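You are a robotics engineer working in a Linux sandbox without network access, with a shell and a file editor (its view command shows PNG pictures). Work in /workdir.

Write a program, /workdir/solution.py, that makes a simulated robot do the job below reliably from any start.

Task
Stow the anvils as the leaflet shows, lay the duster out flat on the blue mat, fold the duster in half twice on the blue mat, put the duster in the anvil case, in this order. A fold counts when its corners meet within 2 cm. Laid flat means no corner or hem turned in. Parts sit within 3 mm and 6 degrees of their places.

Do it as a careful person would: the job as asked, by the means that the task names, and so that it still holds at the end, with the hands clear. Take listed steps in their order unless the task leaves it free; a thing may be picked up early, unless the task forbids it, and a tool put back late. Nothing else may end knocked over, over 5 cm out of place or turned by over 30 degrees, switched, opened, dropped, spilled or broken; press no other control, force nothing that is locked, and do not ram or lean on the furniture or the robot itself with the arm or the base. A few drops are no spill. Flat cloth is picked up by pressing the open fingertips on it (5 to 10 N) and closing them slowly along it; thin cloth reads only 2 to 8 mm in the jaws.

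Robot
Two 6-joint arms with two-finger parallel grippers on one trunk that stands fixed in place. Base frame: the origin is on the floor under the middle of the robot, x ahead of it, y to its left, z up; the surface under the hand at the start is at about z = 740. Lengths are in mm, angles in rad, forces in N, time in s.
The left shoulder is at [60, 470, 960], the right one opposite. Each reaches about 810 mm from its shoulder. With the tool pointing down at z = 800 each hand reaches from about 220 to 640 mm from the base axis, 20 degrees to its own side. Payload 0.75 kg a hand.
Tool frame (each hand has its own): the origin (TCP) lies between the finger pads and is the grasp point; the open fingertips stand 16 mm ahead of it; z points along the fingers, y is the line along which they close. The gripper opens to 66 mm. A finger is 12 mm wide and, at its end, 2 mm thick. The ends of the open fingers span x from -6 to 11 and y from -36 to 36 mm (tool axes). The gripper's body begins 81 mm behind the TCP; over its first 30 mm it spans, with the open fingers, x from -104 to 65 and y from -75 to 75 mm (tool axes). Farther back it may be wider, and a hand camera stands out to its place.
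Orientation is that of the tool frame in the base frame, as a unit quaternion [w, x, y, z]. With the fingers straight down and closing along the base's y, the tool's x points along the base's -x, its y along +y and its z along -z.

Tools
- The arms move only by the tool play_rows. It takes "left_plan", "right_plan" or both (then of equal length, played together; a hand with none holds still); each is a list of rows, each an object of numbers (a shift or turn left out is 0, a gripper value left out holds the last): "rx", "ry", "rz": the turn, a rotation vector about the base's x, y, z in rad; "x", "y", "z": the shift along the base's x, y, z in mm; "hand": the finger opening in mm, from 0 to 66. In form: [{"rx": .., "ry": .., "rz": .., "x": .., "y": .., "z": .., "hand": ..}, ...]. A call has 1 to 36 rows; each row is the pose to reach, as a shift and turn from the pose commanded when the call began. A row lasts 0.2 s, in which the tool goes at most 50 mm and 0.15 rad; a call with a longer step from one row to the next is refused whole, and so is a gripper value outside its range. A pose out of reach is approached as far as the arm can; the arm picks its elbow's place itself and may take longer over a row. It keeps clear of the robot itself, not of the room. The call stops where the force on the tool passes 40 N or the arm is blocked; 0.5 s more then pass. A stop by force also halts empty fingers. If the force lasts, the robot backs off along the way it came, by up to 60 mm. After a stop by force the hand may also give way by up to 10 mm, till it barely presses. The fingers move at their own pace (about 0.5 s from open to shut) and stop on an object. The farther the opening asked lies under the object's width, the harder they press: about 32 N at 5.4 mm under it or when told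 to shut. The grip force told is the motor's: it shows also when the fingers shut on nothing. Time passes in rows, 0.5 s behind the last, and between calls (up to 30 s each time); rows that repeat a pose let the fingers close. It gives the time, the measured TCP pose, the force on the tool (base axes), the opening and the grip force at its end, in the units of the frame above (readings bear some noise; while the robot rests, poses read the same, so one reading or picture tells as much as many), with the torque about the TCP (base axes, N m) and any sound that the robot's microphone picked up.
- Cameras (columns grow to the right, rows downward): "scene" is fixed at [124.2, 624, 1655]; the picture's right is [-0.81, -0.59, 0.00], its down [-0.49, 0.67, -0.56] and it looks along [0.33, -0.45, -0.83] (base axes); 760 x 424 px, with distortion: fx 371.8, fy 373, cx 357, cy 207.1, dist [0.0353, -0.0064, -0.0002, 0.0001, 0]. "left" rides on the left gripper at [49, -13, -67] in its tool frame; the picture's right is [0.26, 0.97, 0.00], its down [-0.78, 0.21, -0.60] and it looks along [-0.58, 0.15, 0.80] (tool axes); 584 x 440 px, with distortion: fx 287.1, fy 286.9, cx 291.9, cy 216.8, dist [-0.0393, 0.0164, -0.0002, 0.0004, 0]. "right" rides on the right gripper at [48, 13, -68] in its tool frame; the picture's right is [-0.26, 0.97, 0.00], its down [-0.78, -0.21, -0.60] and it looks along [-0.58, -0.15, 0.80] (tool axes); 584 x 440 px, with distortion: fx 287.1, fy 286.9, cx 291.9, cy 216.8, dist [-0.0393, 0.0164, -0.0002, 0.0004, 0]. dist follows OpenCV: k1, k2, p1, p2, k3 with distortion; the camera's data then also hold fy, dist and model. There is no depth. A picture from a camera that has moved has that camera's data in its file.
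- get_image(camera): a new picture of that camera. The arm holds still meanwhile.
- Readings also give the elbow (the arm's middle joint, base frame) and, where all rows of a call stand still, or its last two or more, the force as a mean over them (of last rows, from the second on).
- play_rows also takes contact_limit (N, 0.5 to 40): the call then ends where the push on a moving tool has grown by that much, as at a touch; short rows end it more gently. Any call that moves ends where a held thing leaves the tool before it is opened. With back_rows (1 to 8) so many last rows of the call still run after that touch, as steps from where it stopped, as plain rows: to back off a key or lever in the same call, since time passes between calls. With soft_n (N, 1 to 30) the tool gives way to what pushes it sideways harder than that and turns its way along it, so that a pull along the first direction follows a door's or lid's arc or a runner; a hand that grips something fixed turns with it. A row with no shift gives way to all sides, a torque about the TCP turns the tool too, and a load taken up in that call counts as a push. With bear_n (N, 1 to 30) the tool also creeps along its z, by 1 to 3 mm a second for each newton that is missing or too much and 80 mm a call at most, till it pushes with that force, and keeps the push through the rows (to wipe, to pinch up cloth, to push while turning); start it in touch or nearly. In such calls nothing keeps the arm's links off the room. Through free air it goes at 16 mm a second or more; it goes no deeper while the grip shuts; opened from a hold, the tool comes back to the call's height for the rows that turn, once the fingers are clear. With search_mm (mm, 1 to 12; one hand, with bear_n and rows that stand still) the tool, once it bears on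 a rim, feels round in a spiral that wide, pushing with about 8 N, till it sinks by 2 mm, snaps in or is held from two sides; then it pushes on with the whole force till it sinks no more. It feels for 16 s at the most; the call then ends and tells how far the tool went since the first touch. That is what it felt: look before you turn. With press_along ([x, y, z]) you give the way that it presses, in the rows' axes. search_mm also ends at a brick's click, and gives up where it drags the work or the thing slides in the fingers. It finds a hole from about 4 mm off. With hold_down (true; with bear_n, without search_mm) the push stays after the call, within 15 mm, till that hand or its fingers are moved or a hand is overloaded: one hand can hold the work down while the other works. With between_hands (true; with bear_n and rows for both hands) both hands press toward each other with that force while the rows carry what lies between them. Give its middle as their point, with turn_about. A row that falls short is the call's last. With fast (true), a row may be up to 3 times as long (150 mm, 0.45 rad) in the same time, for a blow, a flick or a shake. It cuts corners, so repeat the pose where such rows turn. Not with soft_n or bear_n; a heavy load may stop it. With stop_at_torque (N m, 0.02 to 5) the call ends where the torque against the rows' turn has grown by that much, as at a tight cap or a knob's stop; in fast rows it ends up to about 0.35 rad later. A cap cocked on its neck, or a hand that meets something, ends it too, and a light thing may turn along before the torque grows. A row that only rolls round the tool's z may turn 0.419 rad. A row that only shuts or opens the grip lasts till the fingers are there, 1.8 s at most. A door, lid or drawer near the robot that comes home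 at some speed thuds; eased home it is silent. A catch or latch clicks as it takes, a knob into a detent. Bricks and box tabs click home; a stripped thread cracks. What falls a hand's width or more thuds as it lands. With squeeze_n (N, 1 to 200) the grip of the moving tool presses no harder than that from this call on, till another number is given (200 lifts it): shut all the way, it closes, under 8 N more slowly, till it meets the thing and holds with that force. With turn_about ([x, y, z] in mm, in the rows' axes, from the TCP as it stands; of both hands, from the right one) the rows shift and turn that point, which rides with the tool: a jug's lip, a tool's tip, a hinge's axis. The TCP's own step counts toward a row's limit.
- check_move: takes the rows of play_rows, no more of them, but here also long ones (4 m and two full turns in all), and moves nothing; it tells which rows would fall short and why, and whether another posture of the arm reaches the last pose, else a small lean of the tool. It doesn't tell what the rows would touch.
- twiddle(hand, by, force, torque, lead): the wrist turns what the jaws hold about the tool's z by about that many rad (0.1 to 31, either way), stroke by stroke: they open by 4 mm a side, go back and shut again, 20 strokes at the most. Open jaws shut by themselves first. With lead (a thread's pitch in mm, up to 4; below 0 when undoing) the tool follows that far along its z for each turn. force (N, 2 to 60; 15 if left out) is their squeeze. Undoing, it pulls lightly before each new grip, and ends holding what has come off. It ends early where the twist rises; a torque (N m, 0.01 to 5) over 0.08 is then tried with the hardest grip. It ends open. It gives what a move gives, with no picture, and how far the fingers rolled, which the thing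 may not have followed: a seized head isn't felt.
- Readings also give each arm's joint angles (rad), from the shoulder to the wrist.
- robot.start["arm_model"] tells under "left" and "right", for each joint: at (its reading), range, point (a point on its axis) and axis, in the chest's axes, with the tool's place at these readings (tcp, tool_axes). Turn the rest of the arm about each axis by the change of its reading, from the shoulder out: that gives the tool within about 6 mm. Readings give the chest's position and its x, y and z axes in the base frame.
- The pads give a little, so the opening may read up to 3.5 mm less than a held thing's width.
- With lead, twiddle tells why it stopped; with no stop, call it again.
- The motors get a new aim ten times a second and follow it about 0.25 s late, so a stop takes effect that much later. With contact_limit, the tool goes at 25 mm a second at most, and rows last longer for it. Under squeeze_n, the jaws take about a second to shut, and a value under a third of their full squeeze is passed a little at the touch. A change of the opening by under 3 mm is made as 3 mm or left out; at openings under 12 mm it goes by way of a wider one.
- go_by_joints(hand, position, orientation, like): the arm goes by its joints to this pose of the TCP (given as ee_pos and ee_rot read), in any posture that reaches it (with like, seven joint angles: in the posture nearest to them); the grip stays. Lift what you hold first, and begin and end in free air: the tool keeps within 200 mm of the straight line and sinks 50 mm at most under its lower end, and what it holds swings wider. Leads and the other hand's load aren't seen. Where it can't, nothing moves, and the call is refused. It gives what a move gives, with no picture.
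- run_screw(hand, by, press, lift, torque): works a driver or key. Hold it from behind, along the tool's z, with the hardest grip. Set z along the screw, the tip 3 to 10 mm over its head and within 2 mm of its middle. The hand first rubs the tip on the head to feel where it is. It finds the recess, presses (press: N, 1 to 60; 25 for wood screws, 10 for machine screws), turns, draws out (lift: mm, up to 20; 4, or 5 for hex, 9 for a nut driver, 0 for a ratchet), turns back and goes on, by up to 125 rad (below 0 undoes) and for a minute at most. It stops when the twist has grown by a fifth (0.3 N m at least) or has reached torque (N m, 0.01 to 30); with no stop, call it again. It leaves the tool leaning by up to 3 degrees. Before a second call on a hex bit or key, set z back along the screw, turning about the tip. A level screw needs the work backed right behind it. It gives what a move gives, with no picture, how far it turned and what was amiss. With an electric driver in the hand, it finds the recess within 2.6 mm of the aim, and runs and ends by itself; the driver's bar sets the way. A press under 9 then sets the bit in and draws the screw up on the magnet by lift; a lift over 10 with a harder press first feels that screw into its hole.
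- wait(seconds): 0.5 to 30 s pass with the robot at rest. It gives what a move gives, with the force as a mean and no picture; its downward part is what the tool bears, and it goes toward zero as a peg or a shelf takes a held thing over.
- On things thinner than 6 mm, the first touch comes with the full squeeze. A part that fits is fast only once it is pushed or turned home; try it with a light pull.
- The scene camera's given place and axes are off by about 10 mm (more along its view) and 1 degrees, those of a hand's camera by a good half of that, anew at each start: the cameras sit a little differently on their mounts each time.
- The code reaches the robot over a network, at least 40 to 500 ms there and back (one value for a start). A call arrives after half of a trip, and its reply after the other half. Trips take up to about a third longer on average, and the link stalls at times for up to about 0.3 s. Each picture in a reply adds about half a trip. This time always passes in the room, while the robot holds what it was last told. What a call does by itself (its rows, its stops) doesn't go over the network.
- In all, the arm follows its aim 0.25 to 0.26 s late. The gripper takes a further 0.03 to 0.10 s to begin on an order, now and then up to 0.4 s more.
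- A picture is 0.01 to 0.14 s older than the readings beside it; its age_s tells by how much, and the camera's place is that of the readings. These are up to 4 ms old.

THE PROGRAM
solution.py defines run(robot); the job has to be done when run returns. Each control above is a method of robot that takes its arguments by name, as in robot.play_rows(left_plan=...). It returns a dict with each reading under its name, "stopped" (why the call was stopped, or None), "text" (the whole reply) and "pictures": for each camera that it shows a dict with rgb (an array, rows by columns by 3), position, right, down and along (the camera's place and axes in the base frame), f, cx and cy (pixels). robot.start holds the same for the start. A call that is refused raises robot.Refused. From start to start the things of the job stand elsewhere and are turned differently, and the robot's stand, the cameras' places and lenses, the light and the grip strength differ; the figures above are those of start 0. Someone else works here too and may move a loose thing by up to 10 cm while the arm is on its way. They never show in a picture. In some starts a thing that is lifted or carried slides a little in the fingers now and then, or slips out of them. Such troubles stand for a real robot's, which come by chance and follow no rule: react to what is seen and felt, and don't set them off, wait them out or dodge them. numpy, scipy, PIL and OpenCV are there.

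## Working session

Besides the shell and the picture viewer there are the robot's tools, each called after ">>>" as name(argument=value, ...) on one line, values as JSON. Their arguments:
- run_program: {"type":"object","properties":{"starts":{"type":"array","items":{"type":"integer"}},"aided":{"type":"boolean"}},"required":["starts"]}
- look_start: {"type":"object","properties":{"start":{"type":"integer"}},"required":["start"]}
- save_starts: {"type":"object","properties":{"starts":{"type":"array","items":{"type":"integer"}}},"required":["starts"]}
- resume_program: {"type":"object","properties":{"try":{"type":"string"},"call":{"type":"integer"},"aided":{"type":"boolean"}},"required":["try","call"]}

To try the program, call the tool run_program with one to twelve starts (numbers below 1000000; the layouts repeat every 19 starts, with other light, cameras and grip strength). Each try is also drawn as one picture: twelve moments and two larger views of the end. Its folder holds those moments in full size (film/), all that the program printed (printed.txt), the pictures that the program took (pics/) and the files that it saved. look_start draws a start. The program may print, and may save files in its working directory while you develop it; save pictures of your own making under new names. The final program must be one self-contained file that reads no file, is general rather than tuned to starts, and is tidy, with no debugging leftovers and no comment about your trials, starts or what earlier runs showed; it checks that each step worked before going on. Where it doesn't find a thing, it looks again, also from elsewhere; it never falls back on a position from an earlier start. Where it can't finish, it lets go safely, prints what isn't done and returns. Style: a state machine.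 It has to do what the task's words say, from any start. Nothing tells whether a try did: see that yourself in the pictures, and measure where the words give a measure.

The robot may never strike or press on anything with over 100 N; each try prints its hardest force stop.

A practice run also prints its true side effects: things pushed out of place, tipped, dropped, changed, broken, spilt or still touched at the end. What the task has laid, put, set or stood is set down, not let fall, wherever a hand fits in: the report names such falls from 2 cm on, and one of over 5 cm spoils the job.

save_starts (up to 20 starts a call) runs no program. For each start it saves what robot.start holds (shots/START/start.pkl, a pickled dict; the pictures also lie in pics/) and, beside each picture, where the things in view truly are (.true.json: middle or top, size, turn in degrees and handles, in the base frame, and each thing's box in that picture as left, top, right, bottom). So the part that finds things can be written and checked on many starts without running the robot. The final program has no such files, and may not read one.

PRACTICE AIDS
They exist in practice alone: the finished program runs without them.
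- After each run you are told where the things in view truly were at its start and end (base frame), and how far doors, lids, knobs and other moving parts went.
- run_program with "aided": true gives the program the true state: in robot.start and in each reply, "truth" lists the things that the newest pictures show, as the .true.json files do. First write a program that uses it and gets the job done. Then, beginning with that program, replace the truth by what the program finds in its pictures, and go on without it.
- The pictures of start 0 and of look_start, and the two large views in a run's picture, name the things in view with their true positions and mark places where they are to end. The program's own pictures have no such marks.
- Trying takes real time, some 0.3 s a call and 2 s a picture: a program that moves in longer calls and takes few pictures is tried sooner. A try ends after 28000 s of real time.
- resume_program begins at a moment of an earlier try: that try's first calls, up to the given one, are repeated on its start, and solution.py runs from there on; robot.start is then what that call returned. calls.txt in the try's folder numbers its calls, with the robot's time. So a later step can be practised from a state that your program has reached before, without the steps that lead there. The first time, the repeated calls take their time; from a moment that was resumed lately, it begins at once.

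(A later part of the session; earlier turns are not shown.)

```bash
cd /workdir && cat src/60_duster* && cat final.sh mk.sh
```

```text
def pinch_hold(arm, point, across, facing, tilt=0.0):
    """A hold that closes along across, with both tips on the cloth, tilted as far as reach needs.

    Of the two ways to turn the hand it takes the one nearer to the heading facing.
    """
    yaw = facing + wrap(heading(across) + np.pi / 2 - facing, np.pi)
    options = [(each, 0.0) for each in np.arange(tilt, 34 * DEG, DEG)]
    options += [(34 * DEG, share) for share in np.linspace(0, 1, 21)]
    for each, share in options:
        axes = tool_axes(yaw + share * wrap(arm.bearing(point) - yaw), each)
        if arm.spare(point, axes) > 0:
            break
    return point, axes


def fold_line(firsts, seconds):
    """A point on the line that best mirrors some corners onto others, and the way across it."""
    firsts, seconds = np.array(firsts), np.array(seconds)
    middle = (firsts + seconds).mean(axis=0) / 2

    def miss(across):
        return (length(firsts - 2 * np.outer((firsts - middle) @ across, across) - seconds) ** 2).sum()

    angles = heading((seconds - firsts).sum(axis=0)) + np.linspace(-0.1, 0.1, 81)
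    return middle, min(map(toward, angles), key=miss)


class Bite:
    """A hold on an edge of several layers: one finger pins them, the other sweeps in over the mat."""

    def __init__(self, point, axes, outward, thickness):
        self.point, self.axes, self.thickness = point, axes, thickness
        self.outward = axes[:, 1] * np.sign(axes[:, 1] @ outward)

    def hold(self, gap, lead=0.0):
        gap = max(gap, 3)
        lean = turn(np.cross(UP, self.outward) * self.thickness / max(gap, 17))
        return self.point + self.outward * (gap - lead) - lean @ self.outward * gap / 2, lean @ self.axes


class DusterStates:
    """The states that lay out, fold and stow the duster. Each returns the next state."""

    STEPS = "laying the duster flat", "the first fold", "the second fold", "putting the duster in the case"

    def __init__(self, rig, then):
        self.rig, self.then = rig, then
        self.left, self.right = (rig.arms[side] for side in SIDES)
        self.places = rig.calibration
        mat = self.places.mat
        # Off the robot's middle, where one arm can reach past the other.
        self.goal = np.array([mat[0] - 47, np.copysign(np.clip(abs(mat[1]), 70, 82), mat[1]), 0.0])
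        self.towing = Towing(self.places, self.goal)
        self.middle = to_base(mat, (-20, -MAT_HALF - 60, MAT_TOP))
        self.outline = None
        self.stage = self.check_flat
        self.smoothed = []
        self.towed_from, self.slack = self.middle, 0.0
        self.far_end, self.squarings = None, 0
        self.holds = {}

    # Looking.

    def survey(self, z=MAT_TOP + 1, height=313.0):
        """Look at the duster from as many places as it takes to see all of its outline."""
        arm, other = (self.left, self.right) if self.middle[1] > -30 else (self.right, self.left)
        self.rig.park(other)
        outline, targets = Outline(self.places.mat, z), [self.middle]
        elsewhere = [to_base(self.places.mat, (0, y, z)) for y in (-300, 0, 150 * arm.sign)]
        for _ in range(6):
            point = at_height(targets[-1] + (-0.39 * height, 10 * arm.sign, 0), MAT_TOP + height)
            point[:2] = np.clip(point[0], 270, 480), arm.sign * max(arm.sign * point[1], -40)
            self.rig.reach({arm: (point, tool_axes(-0.26 * arm.sign, -0.06))}, OPEN)
            outline.add(self.rig.look(arm))
            unseen = outline.points[outline.hidden] if outline.area > 4000 else np.array(elsewhere)
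            if not len(unseen):
                break
            targets.append(unseen[cdist(unseen, targets).min(axis=1).argmax()])
        if outline.area < 4000:
            raise GiveUp("the duster is nowhere to be seen")
        self.outline, self.middle = outline, outline.middle()
        return outline.corners()

    def glance(self, arm, z=MAT_TOP + 1):
        """The part of the outline that a hand sees from just above its hold."""
        outline = Outline(self.places.mat, z).add(self.rig.look(arm))
        if outline.area < 1000:
            raise Hitch("the duster is not under the hand")
        return outline

    def place(self):
        """The open duster's x, y and yaw, from its left hem."""
        far, near = self.outline.corners()[:2]
        along = level(far - near)
        return np.r_[((far + near) / 2 + np.cross(along, UP) * CLOTH / 2)[:2], heading(along)]

    # Moving.

    def nearer_arm(self, point):
        return min((self.left, self.right), key=lambda arm: arm.distance(point))

    def stroke(self, arm, start, end, force=4.5, step=10.0):
        """Slide the top layer under the shut fingertips; the hand is led on by as much as it trails."""
        start, shift = at_height(start, MAT_TOP), at_height(end - start, 0)
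        homeward = (arm.distance(start) - arm.distance(end)) / length(shift)
        holds = {arm: (start, tool_axes(arm.bearing(start) - 0.3 * arm.sign, np.sign(homeward) * 6 * DEG))}
        self.rig.park(self.left if arm is self.right else self.right)
        self.rig.reach(moved(holds, UP * 50), 0)
        # An arm that draws back loses some of its press to its joints' friction.
        self.rig.touch(holds, force + 3.5 * max(homeward, 0))
        end, led, lack = arm.tip() + shift, holds, shift
        for _ in range(3):
            self.rig.carry(led, moved(led, lack), step=step)
            led, lack = moved(led, lack), at_height(end - arm.tip(), 0)
            if length(lack) < step / 3:
                break
        self.rig.lift(moved(holds, shift + UP * 50), step=20)

    def pinch(self, holds, lift):
        """Press the open fingertips on the cloth, shut and lift them; harder where they get nothing."""
        rig, gap = self.rig, max(arm.gap for arm in holds)
        self.holds = empty = holds
        for force in (5.0, 7.5, 10.0):
            with suppress(Slip):
                rig.touch(empty, force)
                rig.grip(empty, [0, 0])
                if not self.empty_holds():
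                    rig.lift(moved(holds, lift))
            empty = self.empty_holds()
            if not empty:
                return moved(holds, lift)
            rig.grip(empty, [gap])
        raise Hitch("the fingers get no hold on the duster")

    def gather(self, bites, force, creep):
        """Press down on bites, by arm, and shut the fingers so that the inner ones stay put.

        The mat's friction holds a hand back, so it is led by as much as it is found to trail.
        """
        rig, gap = self.rig, max(arm.gap for arm in bites)
        self.holds = {arm: bite.hold(gap) for arm, bite in bites.items()}
        rig.touch(self.holds, force)
        leads, presses = dict.fromkeys(bites, 5.0), {arm: arm.press for arm in bites}
        for rows in (1, *[2] * 9):
            gaps = [each * (each > 9) for each in gap - 4 * np.arange(1, rows + 1)]
            try:
                self.work_fingers(bites, gaps, leads)
                gap = gaps[-1]
            except Slip:
                gap = max(arm.gap for arm in bites)
            if not gap:
                break
            for arm, bite in bites.items():
                leads[arm] += 0.8 * (arm.tip() - bite.hold(arm.gap, creep)[0]) @ bite.outward
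                arm.press = presses[arm]
        rig.wait(0.5)
        self.take_hold({arm: bite.hold(0) for arm, bite in bites.items()})

    def work_fingers(self, bites, gaps, leads):
        poses = {arm: [arm.tip_pose(*bites[arm].hold(gap, leads[arm])) for gap in gaps] for arm in bites}
        self.rig.follow(poses, gaps)

    def unroll(self, holds, way):
        """Open the fingers only toward a way, so that the gathered cloth springs out that way."""
        bites = {arm: Bite(*hold, way, 0.0) for arm, hold in holds.items()}
        self.holds = {}
        self.work_fingers(bites, [16, 24, 32, 40], Counter())
        self.rig.rise(bites, 45)

    def spread(self, arm, point, way, facing):
        """Pin the cloth with one finger, and with the other brush down the hem that lies along a way."""
        bite = Bite(point, pinch_hold(arm, point + 24 * way, way, facing)[1], way, -3.0)
        self.rig.park(self.left if arm is self.right else self.right)
        self.rig.reach(moved({arm: bite.hold(12)}, UP * 42), 12)
        self.rig.touch({arm: bite.hold(12)}, 3.0)
        self.work_fingers({arm: bite}, np.linspace(18, 45, 7), {arm: -5.0})
        # The hem keeps the bend that the fingers gave it, unless it is bent back a little.
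        bite.thickness, arm.press = 0.5, arm.press + 3
        self.work_fingers({arm: bite}, [45, 45], {arm: -2.0})
        self.work_fingers({arm: bite}, np.linspace(41, 45 - V.get('tuck', 13), 3), {arm: 1.0})
        self.rig.rise([arm], 70)

    def empty_holds(self):
        return {arm: hold for arm, hold in self.holds.items() if arm.gap < 0.8 or arm.squeeze < 1.5}

    def take_hold(self, holds):
        self.holds = holds
        for arm in holds:
            arm.press = 0.0
        self.check_hold()

    def check_hold(self):
        if self.empty_holds():
            raise Hitch("the fingers hold no cloth")

    def release(self, gap=40.0):
        arms, self.holds = list(self.holds), {}
        self.rig.grip(arms, [gap])
        self.rig.rise(arms, 60)

    def drape(self, start, end, way):
        """Lift the held line till both halves hang, and sweep it along a way down to a point."""
        first, second = (point for point, _ in start.values())
        swing = turn(UP * wrap(heading(way) + np.pi / 2 - heading(first - second), np.pi))

        def stage(back, height):
            shift = at_height(end, MAT_TOP + height) - way * back - swing @ (first + second) / 2
            return self.rig.apart({arm: (swing @ start[arm][0] + shift, swing @ start[arm][1]) for arm in start})

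        stages = [stage(*each) for each in ((165, 146), (135, 116), (85, 72), (35, 30), (0, 9))]
        self.rig.carry(start, self.rig.apart(moved(start, UP * (MAT_TOP + 140 - first[2]))), stages[0])
        self.rig.wait(1.0)
        self.check_hold()
        self.rig.carry(*stages, step=12)
        self.middle = at_height(end - way * CLOTH / 4, MAT_TOP)
        self.release()

    def let_go(self):
        """Lay back what is held after a hitch; returns the state to go on with."""
        holds, self.holds = self.holds, {}
        with suppress(Hitch):
            if any(arm.gap > 0.8 and arm.tip()[2] > MAT_TOP + 8 for arm in holds):
                now = {arm: (arm.tip(), arm.pose()[1]) for arm in holds}
                clear = moved(now, UP * max(WALL_TOP + 14 - min(arm.tip()[2] for arm in holds), 0))
                self.rig.carry(now, clear, moved(holds, UP * 48), moved(holds, UP * 8), step=12)
        with suppress(Hitch):
            if holds:
                self.rig.grip(holds, [40])
        for arm in sorted((self.left, self.right), key=lambda arm: -arm.tip()[0]):
            if arm.tip()[2] < WALL_TOP + 20:
                self.rig.rise([arm], 60)
        return self.stage

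    def undone(self):
        stages = self.check_flat, self.check_first_fold, self.check_second_fold, self.check_stowed
        return self.STEPS[stages.index(self.stage) :]

    # Laying it flat.

    def lift_corner(self):
        """Carry the near left corner over the mat's edge, so that the hem follows at a slant."""
        arm, (far, near) = self.right, self.outline.corners()[:2]
        along = level(far - near)
        inward = unit(along + np.cross(along, UP))
        shift = (75 - to_own(self.places.mat, near)[1] - MAT_HALF) * np.array([-0.4, 1, 0])
        shift[0] = max(shift[0], -160 - to_own(self.places.mat, near)[0])

        def hold(corner):
            point = at_height(corner + 20 * inward + 14 * along, BENCH + 1)
            return {arm: pinch_hold(arm, point, along, arm.bearing(point))}

        self.rig.reach(moved(hold(near), UP * 60), 36)
        holds = hold(self.glance(arm).corner(-inward))
        lifted = self.pinch(holds, np.array([0, 10, 40]))
        path = 0.6 * shift + UP * 40, shift + UP * 8
        self.rig.carry(lifted, *(moved(holds, by) for by in path), step=10)
        self.holds = {}
        # Opened under pressure, the fingers draw the pinched ridge flat again.
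        self.rig.touch(moved(holds, shift + UP), 5.0)
        self.rig.grip(holds, [14, 20, 26, 32, 38, 42])
        self.rig.rise(holds, 60)
        self.middle = self.middle + shift / 2
        return self.check_flat

    def ready_to_fold(self):
        """Whether the duster lies all on the mat, where both hands can take it squarely."""
        place, inside = self.place(), self.places.mat_depth(self.outline.corners()).min()
        if inside < 1 or length(place[:2] - self.goal[:2]) > 35 or abs(place[2]) > 7 * DEG:
            return False
        holds, room = self.plan_first_fold()
        return room > 2.5 and all(abs(axes[:, 1] @ toward(place[2])) < 5 * DEG for _, axes in holds.values())

    def check_flat(self):
        corners = self.survey()
        short = CLOTH - length(corners[:2] - corners[2:]).min() / np.sqrt(2)
        on_bench = to_own(self.places.mat, corners)[:, 1].min() > BENCH_RIGHT + 20
        if on_bench and short > min(8 + 0.7 * len(self.smoothed), 11.5) and self.plan_smoothing():
            return self.smooth_duster
        return self.fold_once if short < 11.5 and self.ready_to_fold() else self.tow_duster

    def tow_duster(self):
        place = self.place()
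        stroke = self.towing.first_stroke(place, self.outline)
        if stroke is None:
            return self.lift_corner
        arm, start, end = stroke
        # The cloth stretches before it follows, so a stroke is longer after one that left it in place.
        stayed = length(self.middle - self.towed_from) < 4
        self.slack = min(self.slack + 8, 24) if stayed else 6.0 * (length(end - start) < 15)
        self.towed_from = self.middle
        self.stroke(arm, start, end + self.slack * unit(end - start), 4.5 + 2 * stayed)
        self.middle = at_height(place + 0.8 * (end - start), MAT_TOP)
        return self.check_flat

    def plan_smoothing(self):
        """A corner by which to draw out the shorter diagonal, and the stroke; not the last one again."""
        corners, options = self.outline.corners(), []
        shorter = length(corners[:2] - corners[2:]).argmin()
        for index, arm in product({shorter, shorter + 2} - set(self.smoothed[-1:]), self.rig.arms.values()):
            span = corners[index] - corners[index - 2]
            start = corners[index] - 26 * level(span)
            end = start + level(span) * min(1.5 * (CLOTH * np.sqrt(2) - length(span)) + 12, 90)
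            inside = self.places.mat_depth(np.array([start, end])).min()
            if inside > 5 and arm.distance(end) < np.clip(arm.distance(start), 600, 700):
                options.append((inside - arm.distance(end), index, (arm, start, end)))
        return options and max(options, key=lambda option: option[0])[1:]

    def smooth_duster(self):
        corner, stroke = self.plan_smoothing()
        self.smoothed.append(corner)
        self.stroke(*stroke, step=7)
        return self.check_flat

    # Folding it.

    def plan_first_fold(self):
        """Holds on both ends of the duster's middle line, the far one first, and how much room they leave."""
        far_left, near_left, near_right, far_right = self.outline.corners()
        near, far = (self.right, self.left) if self.goal[1] > 0 else (self.left, self.right)
        middle, across = fold_line([far_right, near_right], [far_left, near_left])
        along, middle = np.cross(across, UP), at_height(middle, MAT_TOP)
        far_hold = pinch_hold(far, middle + 124 * along + (far is self.left) * across, across, 0.0)
        point, options = middle - 122 * along + (2.5 * near.sign + 1.5) * across, []
        for tilt in np.arange(8, 33, 3) * DEG:
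            holds = {far: far_hold, near: pinch_hold(near, point, across, 0.0, tilt)}
            readings = self.rig.readings(holds)
            points, radii = near.body(readings[near], 36)
            to_platform = (box_distance(points, *PLATFORM) - radii).min()
            options.append((holds, min(self.rig.room(readings, 4.0, as_read=True) - 32, 1.3 * to_platform)))
        return max(options, key=lambda option: option[1])

    def fold_once(self):
        holds, _ = self.plan_first_fold()
        far = next(iter(holds))
        self.rig.reach(moved(holds, UP * 60), 36)
        if not 8 < self.glance(far).depth(holds[far][0]) < 40:
            raise Hitch("the duster has moved")
        # The crease goes where both hands reach it, with room for the left hand beside the case.
        y = 0.0 if self.goal[1] > 0 else 0.55 * self.places.mat[1] - 52
        self.stage = self.check_first_fold
        self.drape(self.pinch(holds, UP * 40), np.array([self.goal[0] + 6, y, 0]), toward(-np.pi / 2))
        return self.stage

    def crease(self):
        """The x, y and yaw of the middle of the first crease."""
        ahead = toward(self.outline.yaw())
        near, far = (self.outline.edge(self.middle + by * ahead, np.cross(ahead, UP)) for by in (-80, 80))
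        return np.r_[(near + far)[:2] / 2, heading(far - near)]

    def check_first_fold(self):
        self.survey(MAT_TOP + 2)
        if self.outline.area > 0.8 * CLOTH**2:
            self.stage = self.check_flat
            return self.stage
        if not self.outline.fits(CLOTH, CLOTH / 2):
            raise GiveUp("the first fold has gone wrong")
        return self.fold_twice

    def fold_twice(self):
        """Take both layers of the near end, beside its crease and its hem, and lay it on the far end."""
        rig, crease, deep, gap = self.rig, self.crease(), 35, 43
        ahead, side = toward(crease[2]), toward(crease[2] + np.pi / 2)
        lanes = {self.right: to_base(crease, (0, 21, 0)), self.left: to_base(crease, (0, 118, 0))}
        spots = {arm: self.outline.edge(lane, -ahead) for arm, lane in lanes.items()}
        self.far_end = at_height(self.outline.corners()[[0, 3]].mean(axis=0), crease[2])

        def bite(arm, edge):
            point = at_height(edge + deep * ahead, MAT_TOP)
            return Bite(*pinch_hold(arm, point, ahead, -np.pi / 2 * arm.sign, 33 * DEG), -ahead, 1.4)

        rig.reach(moved({arm: bite(arm, spot).hold(gap) for arm, spot in spots.items()}, UP * 45), gap)
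        edges = {arm: self.glance(arm).edge(spot, -ahead) for arm, spot in spots.items()}
        if max(length(edges[arm] - spots[arm]) for arm in spots) > 12:
            raise Hitch("the duster has moved")
        bites = {arm: bite(arm, edge) for arm, edge in edges.items()}
        self.gather(bites, 3.8, creep=2.5)

        travel = (CLOTH - 2 * deep - 4) * ahead + 3 * side
        # A hand that has to lean out to reach twists its hold, which shifts the corners.
        leans = {arm: np.clip(-arm.spare(each.point + travel, each.axes) / 40, 0, 1) for arm, each in bites.items()}
        travel = travel - leans[self.left] * (7 * side + 5 * ahead) - 2 * leans[self.right] * ahead

        def stage(share, height):
            shifts = {self.right: share * travel + UP * height, self.left: share * travel + UP * height - 6 * side}
            return rig.apart({arm: (each.point + shifts[arm], each.axes) for arm, each in bites.items()})

        stages = [stage(*each) for each in ((0.1, 33), (0.28, 72), (0.52, 88), (0.74, 68), (0.92, 30), (1, 13))]
        rig.lift(stages[0])
        self.check_hold()
        rig.carry(*stages, step=13)
        landed = rig.settle(stages[-1])
        self.check_hold()
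        self.middle = self.middle + ahead * CLOTH / 4
        self.stage = self.check_second_fold
        self.unroll(landed, ahead)
        point = stage(1, 3)[self.left][0] - 16 * ahead
        arm = self.nearer_arm(point)
        self.spread(arm, point, ahead, -np.pi / 2 * arm.sign)
        return self.stage

    def overhangs(self):
        """How far the top half reaches beyond the bottom half's far end, on the right and on the left."""
        x, y, _ = to_own(self.far_end, self.outline.points).T
        lanes = [x[abs(y - lane) < 28] for lane in (-40, 40)]
        # A duster that has slid as a whole is no longer than a square one.
        return np.array([min(lane.max() - 3, 1.7 * (np.ptp(lane) - 126)) if len(lane) else 0 for lane in lanes])

    def check_second_fold(self):
        self.middle[1] = max(self.middle[1], -25)
        self.survey(MAT_TOP + 6, 190)
        if self.outline.area > 0.42 * CLOTH**2:
            self.stage = self.check_first_fold
            return self.stage
        if not self.outline.fits(CLOTH / 2, CLOTH / 2):
            raise GiveUp("the second fold has gone wrong")
        return self.square_fold if self.overhangs().max() > 9 and self.squarings < 3 else self.stow_duster

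    def square_fold(self):
        """Slide the top half back by as much as it overhangs."""
        right, left = np.maximum(self.overhangs(), 0)
        lane, shift = 40 * (left - right) / (left + right), max(right, left) + 4
        self.squarings += 1
        start, end = to_base(self.far_end, [(shift - 40, lane, 0), (-40, lane, 0)])
        self.stroke(self.nearer_arm(start), start, end, force=3.5, step=6)
        return self.stage

    # Putting it away.

    def stow_duster(self):
        """Lift the duster by its second crease, which holds all four layers, and lay it in the tray."""
        arm, rig, case = self.left, self.rig, self.places.case
        ahead, deep, gap = toward(self.outline.yaw()), V.get('deep', 32), 52
        edge = self.outline.edge(self.middle + (0, np.clip(-50 - self.middle[1], 0, 15), 0), -ahead)
        _, axes = pinch_hold(arm, edge + (deep - 8) * ahead, ahead, -np.pi / 2)
        tilt = np.arccos(-axes[2, 2])
        # Turned half round, the wrist has more roll left; a hand that leans far needs the room instead.
        roll, yaw = (turn(UP * np.pi), -np.pi) if tilt < 30 * DEG else (np.eye(3), arm.bearing(to_base(case, (-35, 45, 0))) - 143 * DEG)
        axes = axes @ roll

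        def bite(edge):
            return Bite(at_height(edge + deep * ahead, MAT_TOP + 1), axes, -ahead, 4.0)

        rig.park(self.right)
        rig.reach(moved({arm: bite(edge).hold(gap)}, UP * 60), gap)
        closer = self.glance(arm, MAT_TOP + 12).edge(edge, -ahead)
        if length((closer - edge)[:2]) > 20:
            raise Hitch("the duster has moved")
        self.gather({arm: bite(closer)}, V.get('press', 3.5), creep=0.0)

        # The duster swings round behind the hand, which turns with it.
        turned = tool_axes(yaw, min(tilt, V.get('tilt', 12) * DEG)) @ roll
        end = Bite(to_base(case, (-35, 76 - deep, FELT_TOP + 10)), turned, toward(np.pi / 2), 4.0)
        (x, y, _), over = to_own(case, self.holds[arm][0]), WALL_TOP + 14
        path = (
            ((x - 15, y, MAT_TOP + 18), 0.0), ((x - 50, y + 35, MAT_TOP + 28), 0.2), ((x - 60, y + 85, over), 0.5),
            ((x - 45, y + 140, over), 0.8), ((-52, -60, over), 1.0), ((-40, -5, WALL_TOP), 1.0),
        )  # fmt: skip
        ends = self.holds[arm], end.hold(0)
        stages = [{arm: (to_base(case, point), between(*ends, share)[1])} for point, share in path]
        rig.carry(self.holds, stages[0], step=12)
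        self.check_hold()
        rig.carry(*stages[:4], step=12)
        self.check_hold()
        rig.carry(*stages[3:], {arm: end.hold(0)}, step=12)
        self.check_hold()
        self.middle, self.holds, self.stage = to_base(case, (-40, 0, FELT_TOP)), {}, self.check_stowed
        self.work_fingers({arm: end}, [14, 20, 26, 32], Counter())
        rig.rise([arm], 60)
        return self.brush_hem

    def brush_hem(self):
        corner = to_own(self.places.case, self.survey(FELT_TOP + 6, 190)[3])
        x, y = np.clip(corner[:2] + (-23, 55), (-30, -28), (25, 20))
        way = toward(self.outline.yaw() - np.pi / 2)
        self.spread(self.left, to_base(self.places.case, (x, y, FELT_TOP + 3)), way, 0.0)
        return self.stage

    def check_stowed(self):
        self.survey(FELT_TOP + 6, 190)
        if not self.outline.fits(CLOTH / 2, CLOTH / 2):
            raise GiveUp("the duster has come unfolded")
        inside = box_distance(to_own(self.places.case, self.outline.points), *TRAY).max() < 5
        return self.then if inside else self.stow_duster


#!/bin/bash
# clean build: no dev harness, defaults inlined
cd /workdir; cat src/*.py | sed -E "s/V\.get\('[a-z]+', ([-0-9.]+)\)/\1/g; s/\+ -([0-9])/- \1/g" > solution.py; python -c "import solution"; grep -n "V\.get" solution.py; python -m pyflakes solution.py 2>/dev/null
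#!/bin/bash
cd /workdir; cat src/*.py dev/rec.py "$@" > solution.py
```

```bash
cd /workdir && cat src/70_job* && cat src/50_anvilwork* && cat dev/full.py
```

```text
# ---------------------------------------------------------------- the job


class Job:
    """The state machine. A state is a method that does one step and returns the next state."""

    MOST_VISITS, MOST_HITCHES = 40, 12

    def __init__(self, robot):
        self.robot, self.rig = robot, Rig(robot)
        self.part = None

    def get_bearings(self):
        """Find the mat and the case, and learn the arms' errors by looking at them."""
        rig, places = self.rig, self.rig.calibration
        left, right = rig.arms.values()

        def overview(arm, y):
            point = np.array([330, y, 1100])
            rig.take_aim(arm, arm.solve(point, tool_axes(-0.4 * arm.sign, -0.2)))
            view = rig.picture(arm.side)
            places.fit_mount(arm.side, view)
            return view

        for side in SIDES:
            places.fit_mount(side, View(self.robot.start["pictures"][side]))
        from_right = overview(right, -240)
        for y in (220, 100, 340):
            if places.begin(left.side, overview(left, y)):
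                break
        else:
            raise GiveUp("the mat and the case are nowhere to be seen")
        places.update(right.side, from_right)
        for arm in (right, left):
            low = np.array([450, places.mat[1] * 0.3 + 120 * arm.sign, 920])
            rig.go({arm: arm.solve(low, tool_axes(-0.1 * arm.sign, 0.15))})
            rig.look(arm)
            rig.park(right)
        self.part = AnvilStates(rig, then=self.turn_to_duster)
        return self.part.find_anvil

    def turn_to_duster(self):
        self.part = DusterStates(self.rig, then=None)
        return self.part.check_flat

    def run(self):
        state, visits, hitches = self.get_bearings, Counter(), 0
        try:
            while state:
                visits[state] += 1
                if visits[state] > self.MOST_VISITS:
                    raise GiveUp(f"the step {state.__name__} doesn't succeed")
                try:
                    state = state()
                except (Hitch, self.robot.Refused) as hitch:
                    print(f"Hitch in {state.__name__}: {hitch}")
                    hitches += 1
                    if hitches > self.MOST_HITCHES or not self.part:
                        raise GiveUp(hitch) from hitch
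                    state = self.part.let_go
        except GiveUp as reason:
            self.give_up(reason)
        for arm in self.rig.arms.values():
            with suppress(Hitch, self.robot.Refused):
                self.rig.park(arm)

    def give_up(self, reason):
        undone = self.part.undone() if self.part else ["stowing the anvils", *DusterStates.STEPS]
        print(f"Stopped: {reason}. Not done: {', '.join(undone)}.")
        if self.part:
            with suppress(GiveUp, Hitch, self.robot.Refused):
                self.part.let_go()


def run(robot):
    Job(robot).run()
# ---------------------------------------------------------------- stowing the anvils


class AnvilStates:
    """The states that stow the anvils, with the left hand. Each returns the next state."""

    # Where the hand looks for anvils, in the case's frame; the first three cover their usual places.
    LOOKOUTS = (
        (-235, -40), (-235, 110), (-145, 190), (-200, -170), (-110, 0), (-240, 250),
        (-60, 200), (-90, -170), (-250, 30), (-160, 290),
    )  # fmt: skip
    # How far above the underside of each head the fingertips take hold; the vee is held by its cheeks.
    GRIP_HEIGHT = {"flat": 4.5, "vee": 13.5, "ball": 4.0, "spot": 4.0}
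    CARRY_HEIGHT = BLOCK_TOP + 62
    STEEPEST_TILT = 56 * DEG

    def __init__(self, rig, then):
        self.rig, self.then = rig, then
        self.arm, self.places = rig.arms["left"], rig.calibration
        self.loose = self.places.empty_holes
        self.sightings = {}
        self.held = None
        self.lookouts = []
        self.plan_search()

    # Looking.

    def plan_search(self, around=None):
        """List places to look from, with whether to look for a fallen anvil too."""
        points = [to_base(self.places.case, (x, y, 940.0)) for x, y in self.LOOKOUTS]
        first = [(point, False) for point in points[:3]]
        if around is not None:
            above = np.array([np.clip(around[0] - 45, 275, 520), around[1] + 10, 915.0])
            points.sort(key=lambda point: length(point - above))
            first = [(above, True)]
        self.lookouts = first + [(point, True) for point in points]

    def busy_spots(self, view):
        """Points on bench, mat and felt near which a view shows short edges."""
        spans = np.arange(-264, 90, 1.5), np.arange(-260, 330, 1.5), [0.0]
        grid = to_base(self.places.case, np.dstack(np.meshgrid(*spans)))
        grid[..., 2] = self.places.surface(grid)
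        heads, height = grid + UP * 28, view.place[2] - BENCH - 30
        pixels = view.project(heads)
        shown = view.shows(pixels) & (length(heads - view.place) < 1.45 * height + 40)
        edged = shown & (length(sample(view.grain(1.5 * view.focal[0] / height), pixels)) > 0.35)
        busy = shown & (ndimage.uniform_filter(1.0 * edged, 33) > 0.03) & (grid[..., 2] < BLOCK_TOP)
        return list(grid[4::16, ::16][busy[4::16, ::16]])

    def sight(self, fallen, also_at=()):
        """Note the loose anvils that the hand's camera shows now."""
        view = self.rig.look(self.arm)
        spots = self.busy_spots(view) + list(also_at)
        for name, anvil in seek(view, self.loose, spots, self.loose[:1] * fallen).items():
            if anvil.score > (0.26 if anvil.lean < 0.1 else 0.2):
                self.sightings[name] = anvil

    def look_at_held(self):
        """The held anvil as it sits in the fingers now, which may have let it slide."""
        view = self.rig.look(self.arm)
        anvil = expected = self.held.carried(ORIGIN, view.tool)
        ray, axle = unit(anvil.middle - view.place), view.tool[1][:, 1]
        for depths, pitches, reach, step in (
            (np.arange(-6, 11, 2), np.arange(-16, 17, 4), 9, 0.9),
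            (np.arange(-2, 2.1, 1), np.arange(-3, 3.1, 1.5), 2, 0.3),
        ):
            tries = (anvil.changed(ray * by, axle * pitch * DEG) for by in depths for pitch in pitches)
            anvil = max(
                (each.matched(view, reach, step, held=True) for each in tries),
                key=lambda each: each.score - 0.25 * length(each.axes[:, 2] - expected.axes[:, 2]),
            )
        if anvil.score > 0.14:
            self.held = anvil.carried(view.tool, ORIGIN)

    # Planning.

    def seat(self, name):
        """An anvil as the leaflet shows it in the case."""
        hole = to_base(self.places.case, (HOLE_X, HOLE_Y[name], BLOCK_TOP))
        return Anvil(name, hole, turn(UP * self.places.case[2]))

    def posture_at_hole(self, name):
        """The tool's yaw and the least tilt with which it reaches an anvil's hole."""
        above = self.seat(name).place + UP * 40
        yaw = self.places.case[2] if name == "vee" else self.arm.bearing(above)
        tilts = np.arange(8, 40) * DEG
        spares = [self.arm.spare(above, tool_axes(yaw, tilt)) for tilt in tilts]
        return yaw, np.interp(14, spares, tilts)

    def distance_to_things(self, points):
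        """How far points are from the case and from the anvils other than the one in turn."""
        own = to_own(self.places.case, points)
        distances = [box_distance(own, *box) for box in CASE_BOXES]
        others = [self.sightings[name] for name in self.loose[1:] if name in self.sightings]
        for anvil in others + [self.seat(name) for name in HOLE_Y if name not in self.loose]:
            own = (points - anvil.place) @ anvil.axes
            beyond = own[:, 2] - np.clip(own[:, 2], -SHANK, anvil.shape.points[:, 2].max())
            distances.append(np.hypot(np.maximum(length(own[:, :2]) - anvil.shape.radius, 0), beyond))
        return np.min(distances, axis=0)

    def room(self, pose, gap):
        """How much room the hand has at a pose; below 0 if it can't be there."""
        joints = self.arm.solve(*pose)
        if not Arm.at_ease(joints) or self.arm.solve(pose[0] + UP * 100, pose[1], joints) is None:
            return -1.0
        points, radii = self.arm.body(joints, gap)
        to_platform = (box_distance(points, *PLATFORM) - radii).min()
        return min(to_platform / 2 - 4, (self.distance_to_things(points) - radii).min() - 3)

    def grasp_pose(self, anvil, axes):
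        """The tool's pose with the middle of its pads on the anvil's head."""
        if anvil.lean > 0.1:
            ground = self.places.surface(anvil.middle)
            tip = anvil.middle + 6 * axes[:, 2]
            tip[2] = max(tip[2], ground + 7)
        else:
            tip = anvil.place + at_height(6 * axes[:, 2], self.GRIP_HEIGHT[anvil.name])
        return tip - axes @ TIP, axes

    def plan_grasp(self, anvil):
        """The tool's axes and opening that leave most room and suit what comes next."""
        wanted, tilt = self.posture_at_hole(anvil.name)
        yaws, tilts = np.arange(-110, 70, 10) * DEG, [tilt]
        if anvil.lean > 0.1:
            tilt = max(self.STEEPEST_TILT - anvil.lean - 4 * DEG, -38 * DEG)
            tilts = [tilt, 0.0, 20 * DEG]
            if anvil.lean < 3:
                wanted = heading(anvil.axes[:, 2])
                yaws = [wanted, wanted + np.pi]
        elif anvil.name == "vee":
            yaws = heading(anvil.axes[:, 0]) + np.array([0, np.pi])
        options = []
        for yaw, lean, margin in product(yaws, tilts, (22, 12)):
            axes, gap = tool_axes(yaw, lean), 2 * anvil.shape.radius + margin
            room = self.room(self.grasp_pose(anvil, axes), gap)
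            if room > 0:
                unwanted = 5 * abs(wrap(yaw - wanted)) + 50 * abs(lean - tilt)
                options.append((min(room, 18) + 0.55 * margin - unwanted, axes, gap))
        if not options:
            raise GiveUp(f"the hand has no room to take the {anvil.name} anvil")
        return max(options, key=lambda option: option[0])[1:]

    def plan_set_down(self, lean):
        """The tool's pose that sets the held anvil down with this lean, where there is room."""
        own = self.held.axes[:, 2]
        tilt = wrap(np.arctan2(-own[0], -own[2]) - lean)
        options = []
        for x, y, swing in product(range(-180, -29, 50), range(-200, 251, 50), (-0.6, 0.0, 0.6)):
            point = to_base(self.places.case, (x, y, 0.0))
            point[2] = self.places.surface(point)
            yaw = self.arm.bearing(point) + swing + np.pi / 2 * (lean < 0)
            axes = tool_axes(yaw, tilt)
            anvil = self.held.carried(ORIGIN, (np.zeros(3), axes))
            place = Anvil.resting(anvil.name, point, anvil.lean).place - anvil.place
            space = self.distance_to_things(point[None] + UP * 20)[0] - 45
            spare = 60 if lean == 0 else 470 - self.arm.distance(point)
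            room = min(self.room((place, axes), OPEN), space, spare, 25)
            options.append((room - 0.02 * abs(self.arm.distance(point) - 430), (place, axes)))
        room, pose = max(options, key=lambda option: option[0])
        if room < 0:
            raise GiveUp("there is no room to set the anvil down")
        return pose

    def plan_carry(self, end):
        """Poses on the way to a last one, with the held anvil no higher than things in its way need."""
        start = self.arm.pose(self.arm.goal)
        poses = [between(start, end, share) for share in np.r_[0, Rig.shares(rows_between(start, end, 20, 0.08))]]
        places = np.array([self.held.carried(ORIGIN, pose).place for pose in poses])
        parts, radii = np.outer([9 - SHANK, 8, 30], UP), np.r_[12, np.add([6, 14], self.held.shape.radius)]
        all_seen = set(self.loose[1:]) <= set(self.sightings)

        def lowest(place):
            for z in np.arange(places[0, 2] + 14, self.CARRY_HEIGHT, 5):
                if all_seen and (self.distance_to_things(at_height(place, z) + parts) - radii).min() > 11:
                    return z
            return self.CARRY_HEIGHT

        heights = np.maximum.accumulate(ndimage.maximum_filter1d([lowest(place) for place in places], 3))
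        return [(place + UP * rise, axes) for (place, axes), rise in zip(poses, heights - places[:, 2])]

    # Moving.

    def lift(self, pose):
        self.rig.line({self.arm: pose}, step=14)
        if self.arm.gap < 12:
            raise Hitch("the anvil has left the fingers")

    def release(self, margin):
        self.rig.grip([self.arm], [min(self.arm.gap + margin, OPEN)] * 2)
        self.held = None
        self.rig.rise([self.arm], 64, step=14)

    def set_down(self):
        """Set the held anvil down on a free place, as nearly upright as this grip allows."""
        arm, rig = self.arm, self.rig
        place, axes = arm.pose(arm.goal)
        self.lift((place + UP * (self.CARRY_HEIGHT - self.held.carried(ORIGIN, (place, axes)).place[2]), axes))
        self.look_at_held()
        own = self.held.axes[:, 2]
        needed = np.arctan2(-own[0], -own[2])
        lean = 0.0 if -0.7 < needed < self.STEEPEST_TILT else np.sign(needed) * np.pi / 2
        place, axes = self.plan_set_down(lean)
        rig.go({arm: arm.solve(place + UP * 100, axes)})
        rig.line({arm: (place + UP * 10, axes)}, step=14)
        rig.line({arm: (place - UP, axes)}, step=3)
        where = self.held.carried(ORIGIN, arm.pose()).middle
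        self.release(20)
        self.plan_search(where)

    def let_go(self):
        """Free the hand after a hitch; returns the state to go on with."""
        if self.held is not None and self.arm.gap > 12:
            self.set_down()
        else:
            self.held = None
            self.plan_search(self.arm.tip())
            self.rig.rise([self.arm], max(875 - self.arm.tip()[2], 5))
        return self.find_anvil

    def undone(self):
        return [f"stowing the {name} anvil" for name in self.loose] + list(DusterStates.STEPS)

    # The states.

    def find_anvil(self):
        if not self.loose:
            return self.check_case
        first_round = len(self.loose) == len(HOLE_Y)
        while self.loose[0] not in self.sightings or (
            first_round and self.lookouts and not self.lookouts[0][1]
        ):
            if not self.lookouts:
                raise GiveUp(f"the {self.loose[0]} anvil is nowhere to be seen")
            point, fallen = self.lookouts.pop(0)
            self.rig.reach({self.arm: (point, tool_axes(-0.26, -0.2))}, OPEN)
            self.sight(fallen)
        return self.pick_anvil

    def pick_anvil(self):
        arm, rig, name = self.arm, self.rig, self.loose[0]
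        known = self.sightings.pop(name)
        axes, gap = self.plan_grasp(known)
        place, _ = self.grasp_pose(known, axes)
        rig.go({arm: arm.solve(place + UP * 100, axes)}, OPEN)
        rig.line({arm: (place + UP * 40, axes)})
        self.sight(known.lean > 0.1, [at_height(known.place, self.places.surface(known.place))])
        anvil = self.sightings.get(name)
        if anvil is None or not anvil.agrees_with(known):
            rig.rise([arm], 60)
            return self.find_anvil
        del self.sightings[name]
        rig.line({arm: self.grasp_pose(anvil, axes)}, gap, step=10)
        view = rig.look(arm)
        anvil = anvil.matched(view, 8, 0.5)
        if anvil.score < 0.15:
            raise Hitch(f"the {name} anvil is not between the fingers")
        rig.grip([arm], [0, 0])
        self.held = anvil.carried(view.tool, ORIGIN).centred()
        width = 2 * (VEE_HALF if name == "vee" and anvil.lean < 0.1 else anvil.shape.radius)
        if not -4 < arm.gap - width < 1.5:
            self.release(gap - arm.gap)
            raise Hitch(f"the {name} anvil sits badly in the fingers")
        return self.insert_anvil if anvil.lean < 0.1 else self.right_anvil

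    def right_anvil(self):
        self.set_down()
        return self.find_anvil

    def insert_anvil(self):
        arm, rig, name = self.arm, self.rig, self.loose[0]
        posture = tool_axes(*self.posture_at_hole(name))

        def over_hole(height):
            axes = turn(np.cross(posture @ self.held.axes[:, 2], UP)) @ posture
            return {arm: (self.seat(name).place + UP * height - axes @ self.held.place, axes)}

        def height():
            return self.held.carried(ORIGIN, arm.pose()).place[2] - BLOCK_TOP

        path = self.plan_carry(over_hole(SHANK + 13)[arm])
        self.lift(path[0])
        rig.follow({arm: path[1:]})
        rig.line(over_hole(SHANK + 13), step=10)
        self.look_at_held()
        rig.line(over_hole(SHANK + 5), step=4)
        rig.line(over_hole(SHANK - 9), step=3)
        if height() > SHANK - 4.5:
            with suppress(Hitch):  # the search always ends with a stop
                rig.play({arm: [arm.goal] * 3}, bear_n=5, search_mm=5, press_along=[0, 0, -1])
            arm.lose_aim()
            if height() > SHANK - 4.5:
                raise Hitch(f"the {name} anvil doesn't enter its hole")
        rig.line(over_hole(0.0), step=4)
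        self.release(10)
        self.loose.remove(name)
        return self.check_anvil if self.loose else self.check_case

    def check_anvil(self):
        return self.check_seats(list(HOLE_Y)[: list(HOLE_Y).index(self.loose[0])][-1:])

    def check_case(self):
        return self.check_seats(HOLE_Y)

    def check_seats(self, names):
        """Look whether these anvils sit home; one that doesn't is loose again."""
        view = self.rig.look(self.arm)
        self.plan_search()
        for name in names:
            for back in (None, 45, 25):
                if back is not None:
                    point = self.seat(name).place + (-back, 10, 75)
                    self.rig.reach({self.arm: (point, tool_axes(-0.26))}, OPEN)
                    view = self.rig.look(self.arm)
                seat = self.seat(name)
                anvil = seat.refined(view)
                twist = abs(wrap(heading(anvil.axes[:, 0]) - self.places.case[2], np.pi))
                if anvil.score > 0.22 and length(anvil.place - seat.place) < 2.5 and twist < 5 * DEG:
                    break
            else:
                self.loose.insert(0, name)
                self.plan_search(seat.place)
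                if anvil.score > 0.22:
                    self.sightings[name] = anvil
                break
        return self.find_anvil if self.loose else self.then


# dev harness: logs truth around each state; never feeds it to the job
def print(*a): note('  [%d] PRINT' % REC.n(), *a)
def mine(p): return to_base(JOB.rig.calibration.mat, np.array(p, float) - [*REC.things['blue mat']['top'][:2], 0])
def tcorners(): return mine(REC.things['duster']['own_corners'])[::-1] * (1, -1, 1)
def wrap_state(cls, name):
    f = getattr(cls, name)
    def g(self, *a, **k):
        n0 = REC.n()
        if name.startswith('check_') and cls is DusterStates:
            c = JOB.rig.calibration
            REC.extra['%s@%d' % (name, n0)] = dict(state=c.state.copy(), spread=c.spread.copy(), mounts=dict(c.mounts), holes=list(c.empty_holes), white=dict(JOB.rig.white), middle=self.middle.copy(), name=name,
                arms={s: dict(aim=x.aim, goal=x.goal.copy(), way=x.way.copy(), aim_known=x.aim_known) for s, x in c.arms.items()})
        r = f(self, *a, **k); out = []
        if name.startswith('check_') and cls is DusterStates:
            C = self.outline.corners(); out = [length(C - np.roll(C, 1, 0)).round(), length(C[:2] - C[2:]).round(), '%.1f' % (self.outline.area / 1000), self.middle[:2].round(), '%.0f' % (self.outline.yaw() / DEG)]
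            if 'duster' in REC.things:
                T = tcorners(); REC.extra['truth:%s@%d' % (name, n0)] = (C, T)
                if name == 'check_flat': out = [*out[1:], 't%.0f' % (REC.things['duster']['top_z'] - 744)]
                elif name == 'check_first_fold': out = [out[2], 'D-A', (T[0] - T[3])[:2].round(), 'C-B', (T[1] - T[2])[:2].round()]
                else: out = [*out[2:], *(T[[1, 0, 3]] - T[2]).round(), 't%.0f' % (REC.things['duster']['top_z'] - 744), 'MAX %.0f' % cdist(T, T).max()]
        if out or name in VERBOSE: note('%d' % n0, name.replace('check_', ''), *out, '' if out else getattr(r, '__name__', ''))
        if name == 'check_second_fold' and V.get('pull') and not hasattr(self, 'pulled') and (T[0] - T[3])[0] > 15:
            self.pulled = 1; self.stroke(self.right, T[3] + (-20, 22, 0), T[3] + (-24 + (T[0] - T[3])[0], 19, 0), force=3, step=6); return self.check_second_fold
        if name == 'check_flat' and r != self.fold_once and REC.log[-2][1].get('clock', 0) > globals().get('LATE', 9999): return None
        if name == 'check_second_fold': note('  over', self.overhangs().round())
        if name == 'check_stowed' and globals().get('ONCE'): return None
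        if name == STOP and r != getattr(self, 'tow_duster', 0) and r != getattr(self, 'smooth_duster', 0): return None
        return r
    g.__name__ = name; setattr(cls, name, g)
VERBOSE = ('right_anvil', 'let_go', 'check_case', 'smooth_duster', 'lift_corner')
V = globals().get('V', {}); STOP = globals().get('STOP'); SKIP = globals().get('SKIP')
for cls in (AnvilStates, DusterStates):
    for name in list(vars(cls)):
        if name.startswith('check_') and name not in ('check_hold', 'check_seats') or name in VERBOSE: wrap_state(cls, name)
_held = AnvilStates.look_at_held
def _held2(self):
    b = self.held; _held(self); a = self.held; t = REC.things.get(a.name + ' anvil'); c = REC.things.get('anvil case')
    if t:
        w = a.carried(ORIGIN, self.arm.pose()); p = to_base(self.places.case, to_own([*c['centre'][:2], (c['yaw'] + 90) * DEG], t['centre']))
        e = w.place + w.axes[:, 2] * (t['size'][2] / 2 - 24) - p
        if a is b or abs(e).max() > 2.5 or abs(w.lean / DEG - t['tilt']) > 2.5 or t['tilt'] > 2: note('  [%d] held' % REC.n(), a.name, 'kept' if a is b else '', 'change', a.middle - b.middle, 'err', e, 'lean %.0f' % (w.lean / DEG), t['tilt'])
AnvilStates.look_at_held = _held2
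def probe(self, tag):
    if self.stage.__name__ == 'check_flat' or list(self.holds) == [self.right]: return
    if len(self.holds) == 2 or not 750 < self.left.tip()[2]: return
    JOB.rig.look(self.left)
    REC.get_image(camera='scene'); T = tcorners()
    if len(self.holds) < 2: note('  ' + tag, '%.1f/%.0f' % (self.left.gap, self.left.squeeze), *(T[[1, 0, 3]] - T[2])[:, :2].round()); return
    for a in self.holds: JOB.rig.look(a)
    R = self.left.tip() * (1, -1, 1)
    if R[0] > 450: note('  flip', *['%.1f/%.0f' % (a.gap, a.squeeze) for a in self.holds], 'DA-R', *(T[[0, 3]] - R).round(), *(['CB-R', *(T[1:3] - R)[:, :2].round()] if R[0] > 450 else []))

_hold = DusterStates.check_hold
def _hold2(self):
    _hold(self)
    if globals().get('PROBE'): probe(self, 'pinched' if min(a.tip()[2] for a in self.holds) < 770 else 'hangs')
DusterStates.check_hold = _hold2
_stroke = DusterStates.stroke
def _stroke2(self, arm, a, b, *f, **k):
    note('  stroke', arm.side[0], (to_own(self.place(), a) if 'force' not in k else a - self.middle)[:2].round(), '%.0f@%.0f' % (length(b - a), heading(b - a) / DEG)); _stroke(self, arm, a, b, *f, **k)
DusterStates.stroke = _stroke2
Job.MOST_VISITS, Job.MOST_HITCHES = 18, 3
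def main(robot):
    global JOB
    R = globals().get('RESUMES')
    if R:
        now = np.r_[robot.start['left_joint angles'], robot.start['right_joint angles'], robot.start['clock'] / 1000]
        key = min(R, key=lambda k: length(R[k]['joints'] - now)); R = R[key]; note(key, V)
        JOB = Job(type('X', (), {'start': R['start']})); JOB.robot = JOB.rig.robot = robot; rig = JOB.rig; c = rig.calibration
        c.state[:] = R['state']; c.spread = R['spread']; c.mounts = R['mounts']; c.empty_holes = R['holes']; rig.white = R['white']; rig.wait(0.5)
        for s, d in R['arms'].items():
            for k, v in d.items(): setattr(rig.arms[s], k, v)
        robot.keep(R['start']); robot.things.update(R['things']); robot.extra['start'] = R['start']
        def again():
            JOB.turn_to_duster(); d = JOB.part; d.middle = R['middle']; d.stage = getattr(d, R['name']); return d.stage
        JOB.get_bearings = again
    else:
        JOB = Job(robot)
        K = {0: [484, -240], 1: [490, -375], 2: [557, -354], 3: [546, -207], 4: [493, -366], 5: [427, -396], 6: [524, -404], 7: [468, -336], 8: [537, -457], 9: [445, -344], 10: [520, -275], 11: [440, -310], 12: [481, -409], 13: [540, -427], 14: [553, -424], 15: [437, -294], 16: [484, -308], 17: [494, -379], 18: [464, -344]}
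        lay = min(K, key=lambda k: length(np.array(REC.things['duster']['centre'][:2]) - K[k])) if 'duster' in REC.things else -1
        own = {}
        for ks, v in globals().get('VS', {}).items():
            if lay in ks: own.update(v)
        if globals().get('VR'): own.update(VR[int(robot.start['pictures']['scene']['rgb'].sum()) % len(VR)])
        V.update(own); note('layout', lay, *['%s=%s' % kv for kv in own.items()])
        if SKIP: AnvilStates.find_anvil = lambda self: self.then
    JOB.run()
_grip = Rig.grip
def _grip2(self, arms, gaps, **k):
    film = V.get('film') and gaps[-1] == 0 and list(arms) == [self.arms['left']]
    if film: REC.get_image(camera='left'); self.look(self.arms['right'])
    _grip(self, arms, gaps, **k)
    if gaps[-1] == 0 and isinstance(JOB.part, DusterStates) and min(a.gap for a in arms) < 0.8: note('  EMPTY', REC.n(), *[a.side for a in arms if a.gap < 0.8])
Rig.grip = _grip2

def tshow(tag):
    REC.get_image(camera='scene'); T = tcorners(); note('  ' + tag, 'CDA-B', *(T[[1, 0, 3]] - T[2]).round(), 'MAX %.0f' % cdist(T, T).max()); return T
if hasattr(DusterStates, 'spread'):
    _spread = DusterStates.spread
    def _spread2(self, *a):
        if globals().get('PROBE'): tshow('freed')
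        _spread(self, *a)
        if V.get('close', 0):
            arm = self.right; self.rig.look(arm); REC.extra['close0'] = REC.n(), tcorners(); self.rig.park(self.left)
            p = at_height(a[0][arm][0] + (22, 12, 0), MAT_TOP + 50)
            self.rig.reach({arm: (p, tool_axes(arm.bearing(p) + 0.3, -6 * DEG))}, 0); self.rig.look(arm); REC.extra['close1'] = REC.n(), tcorners()
    DusterStates.spread = _spread2
```

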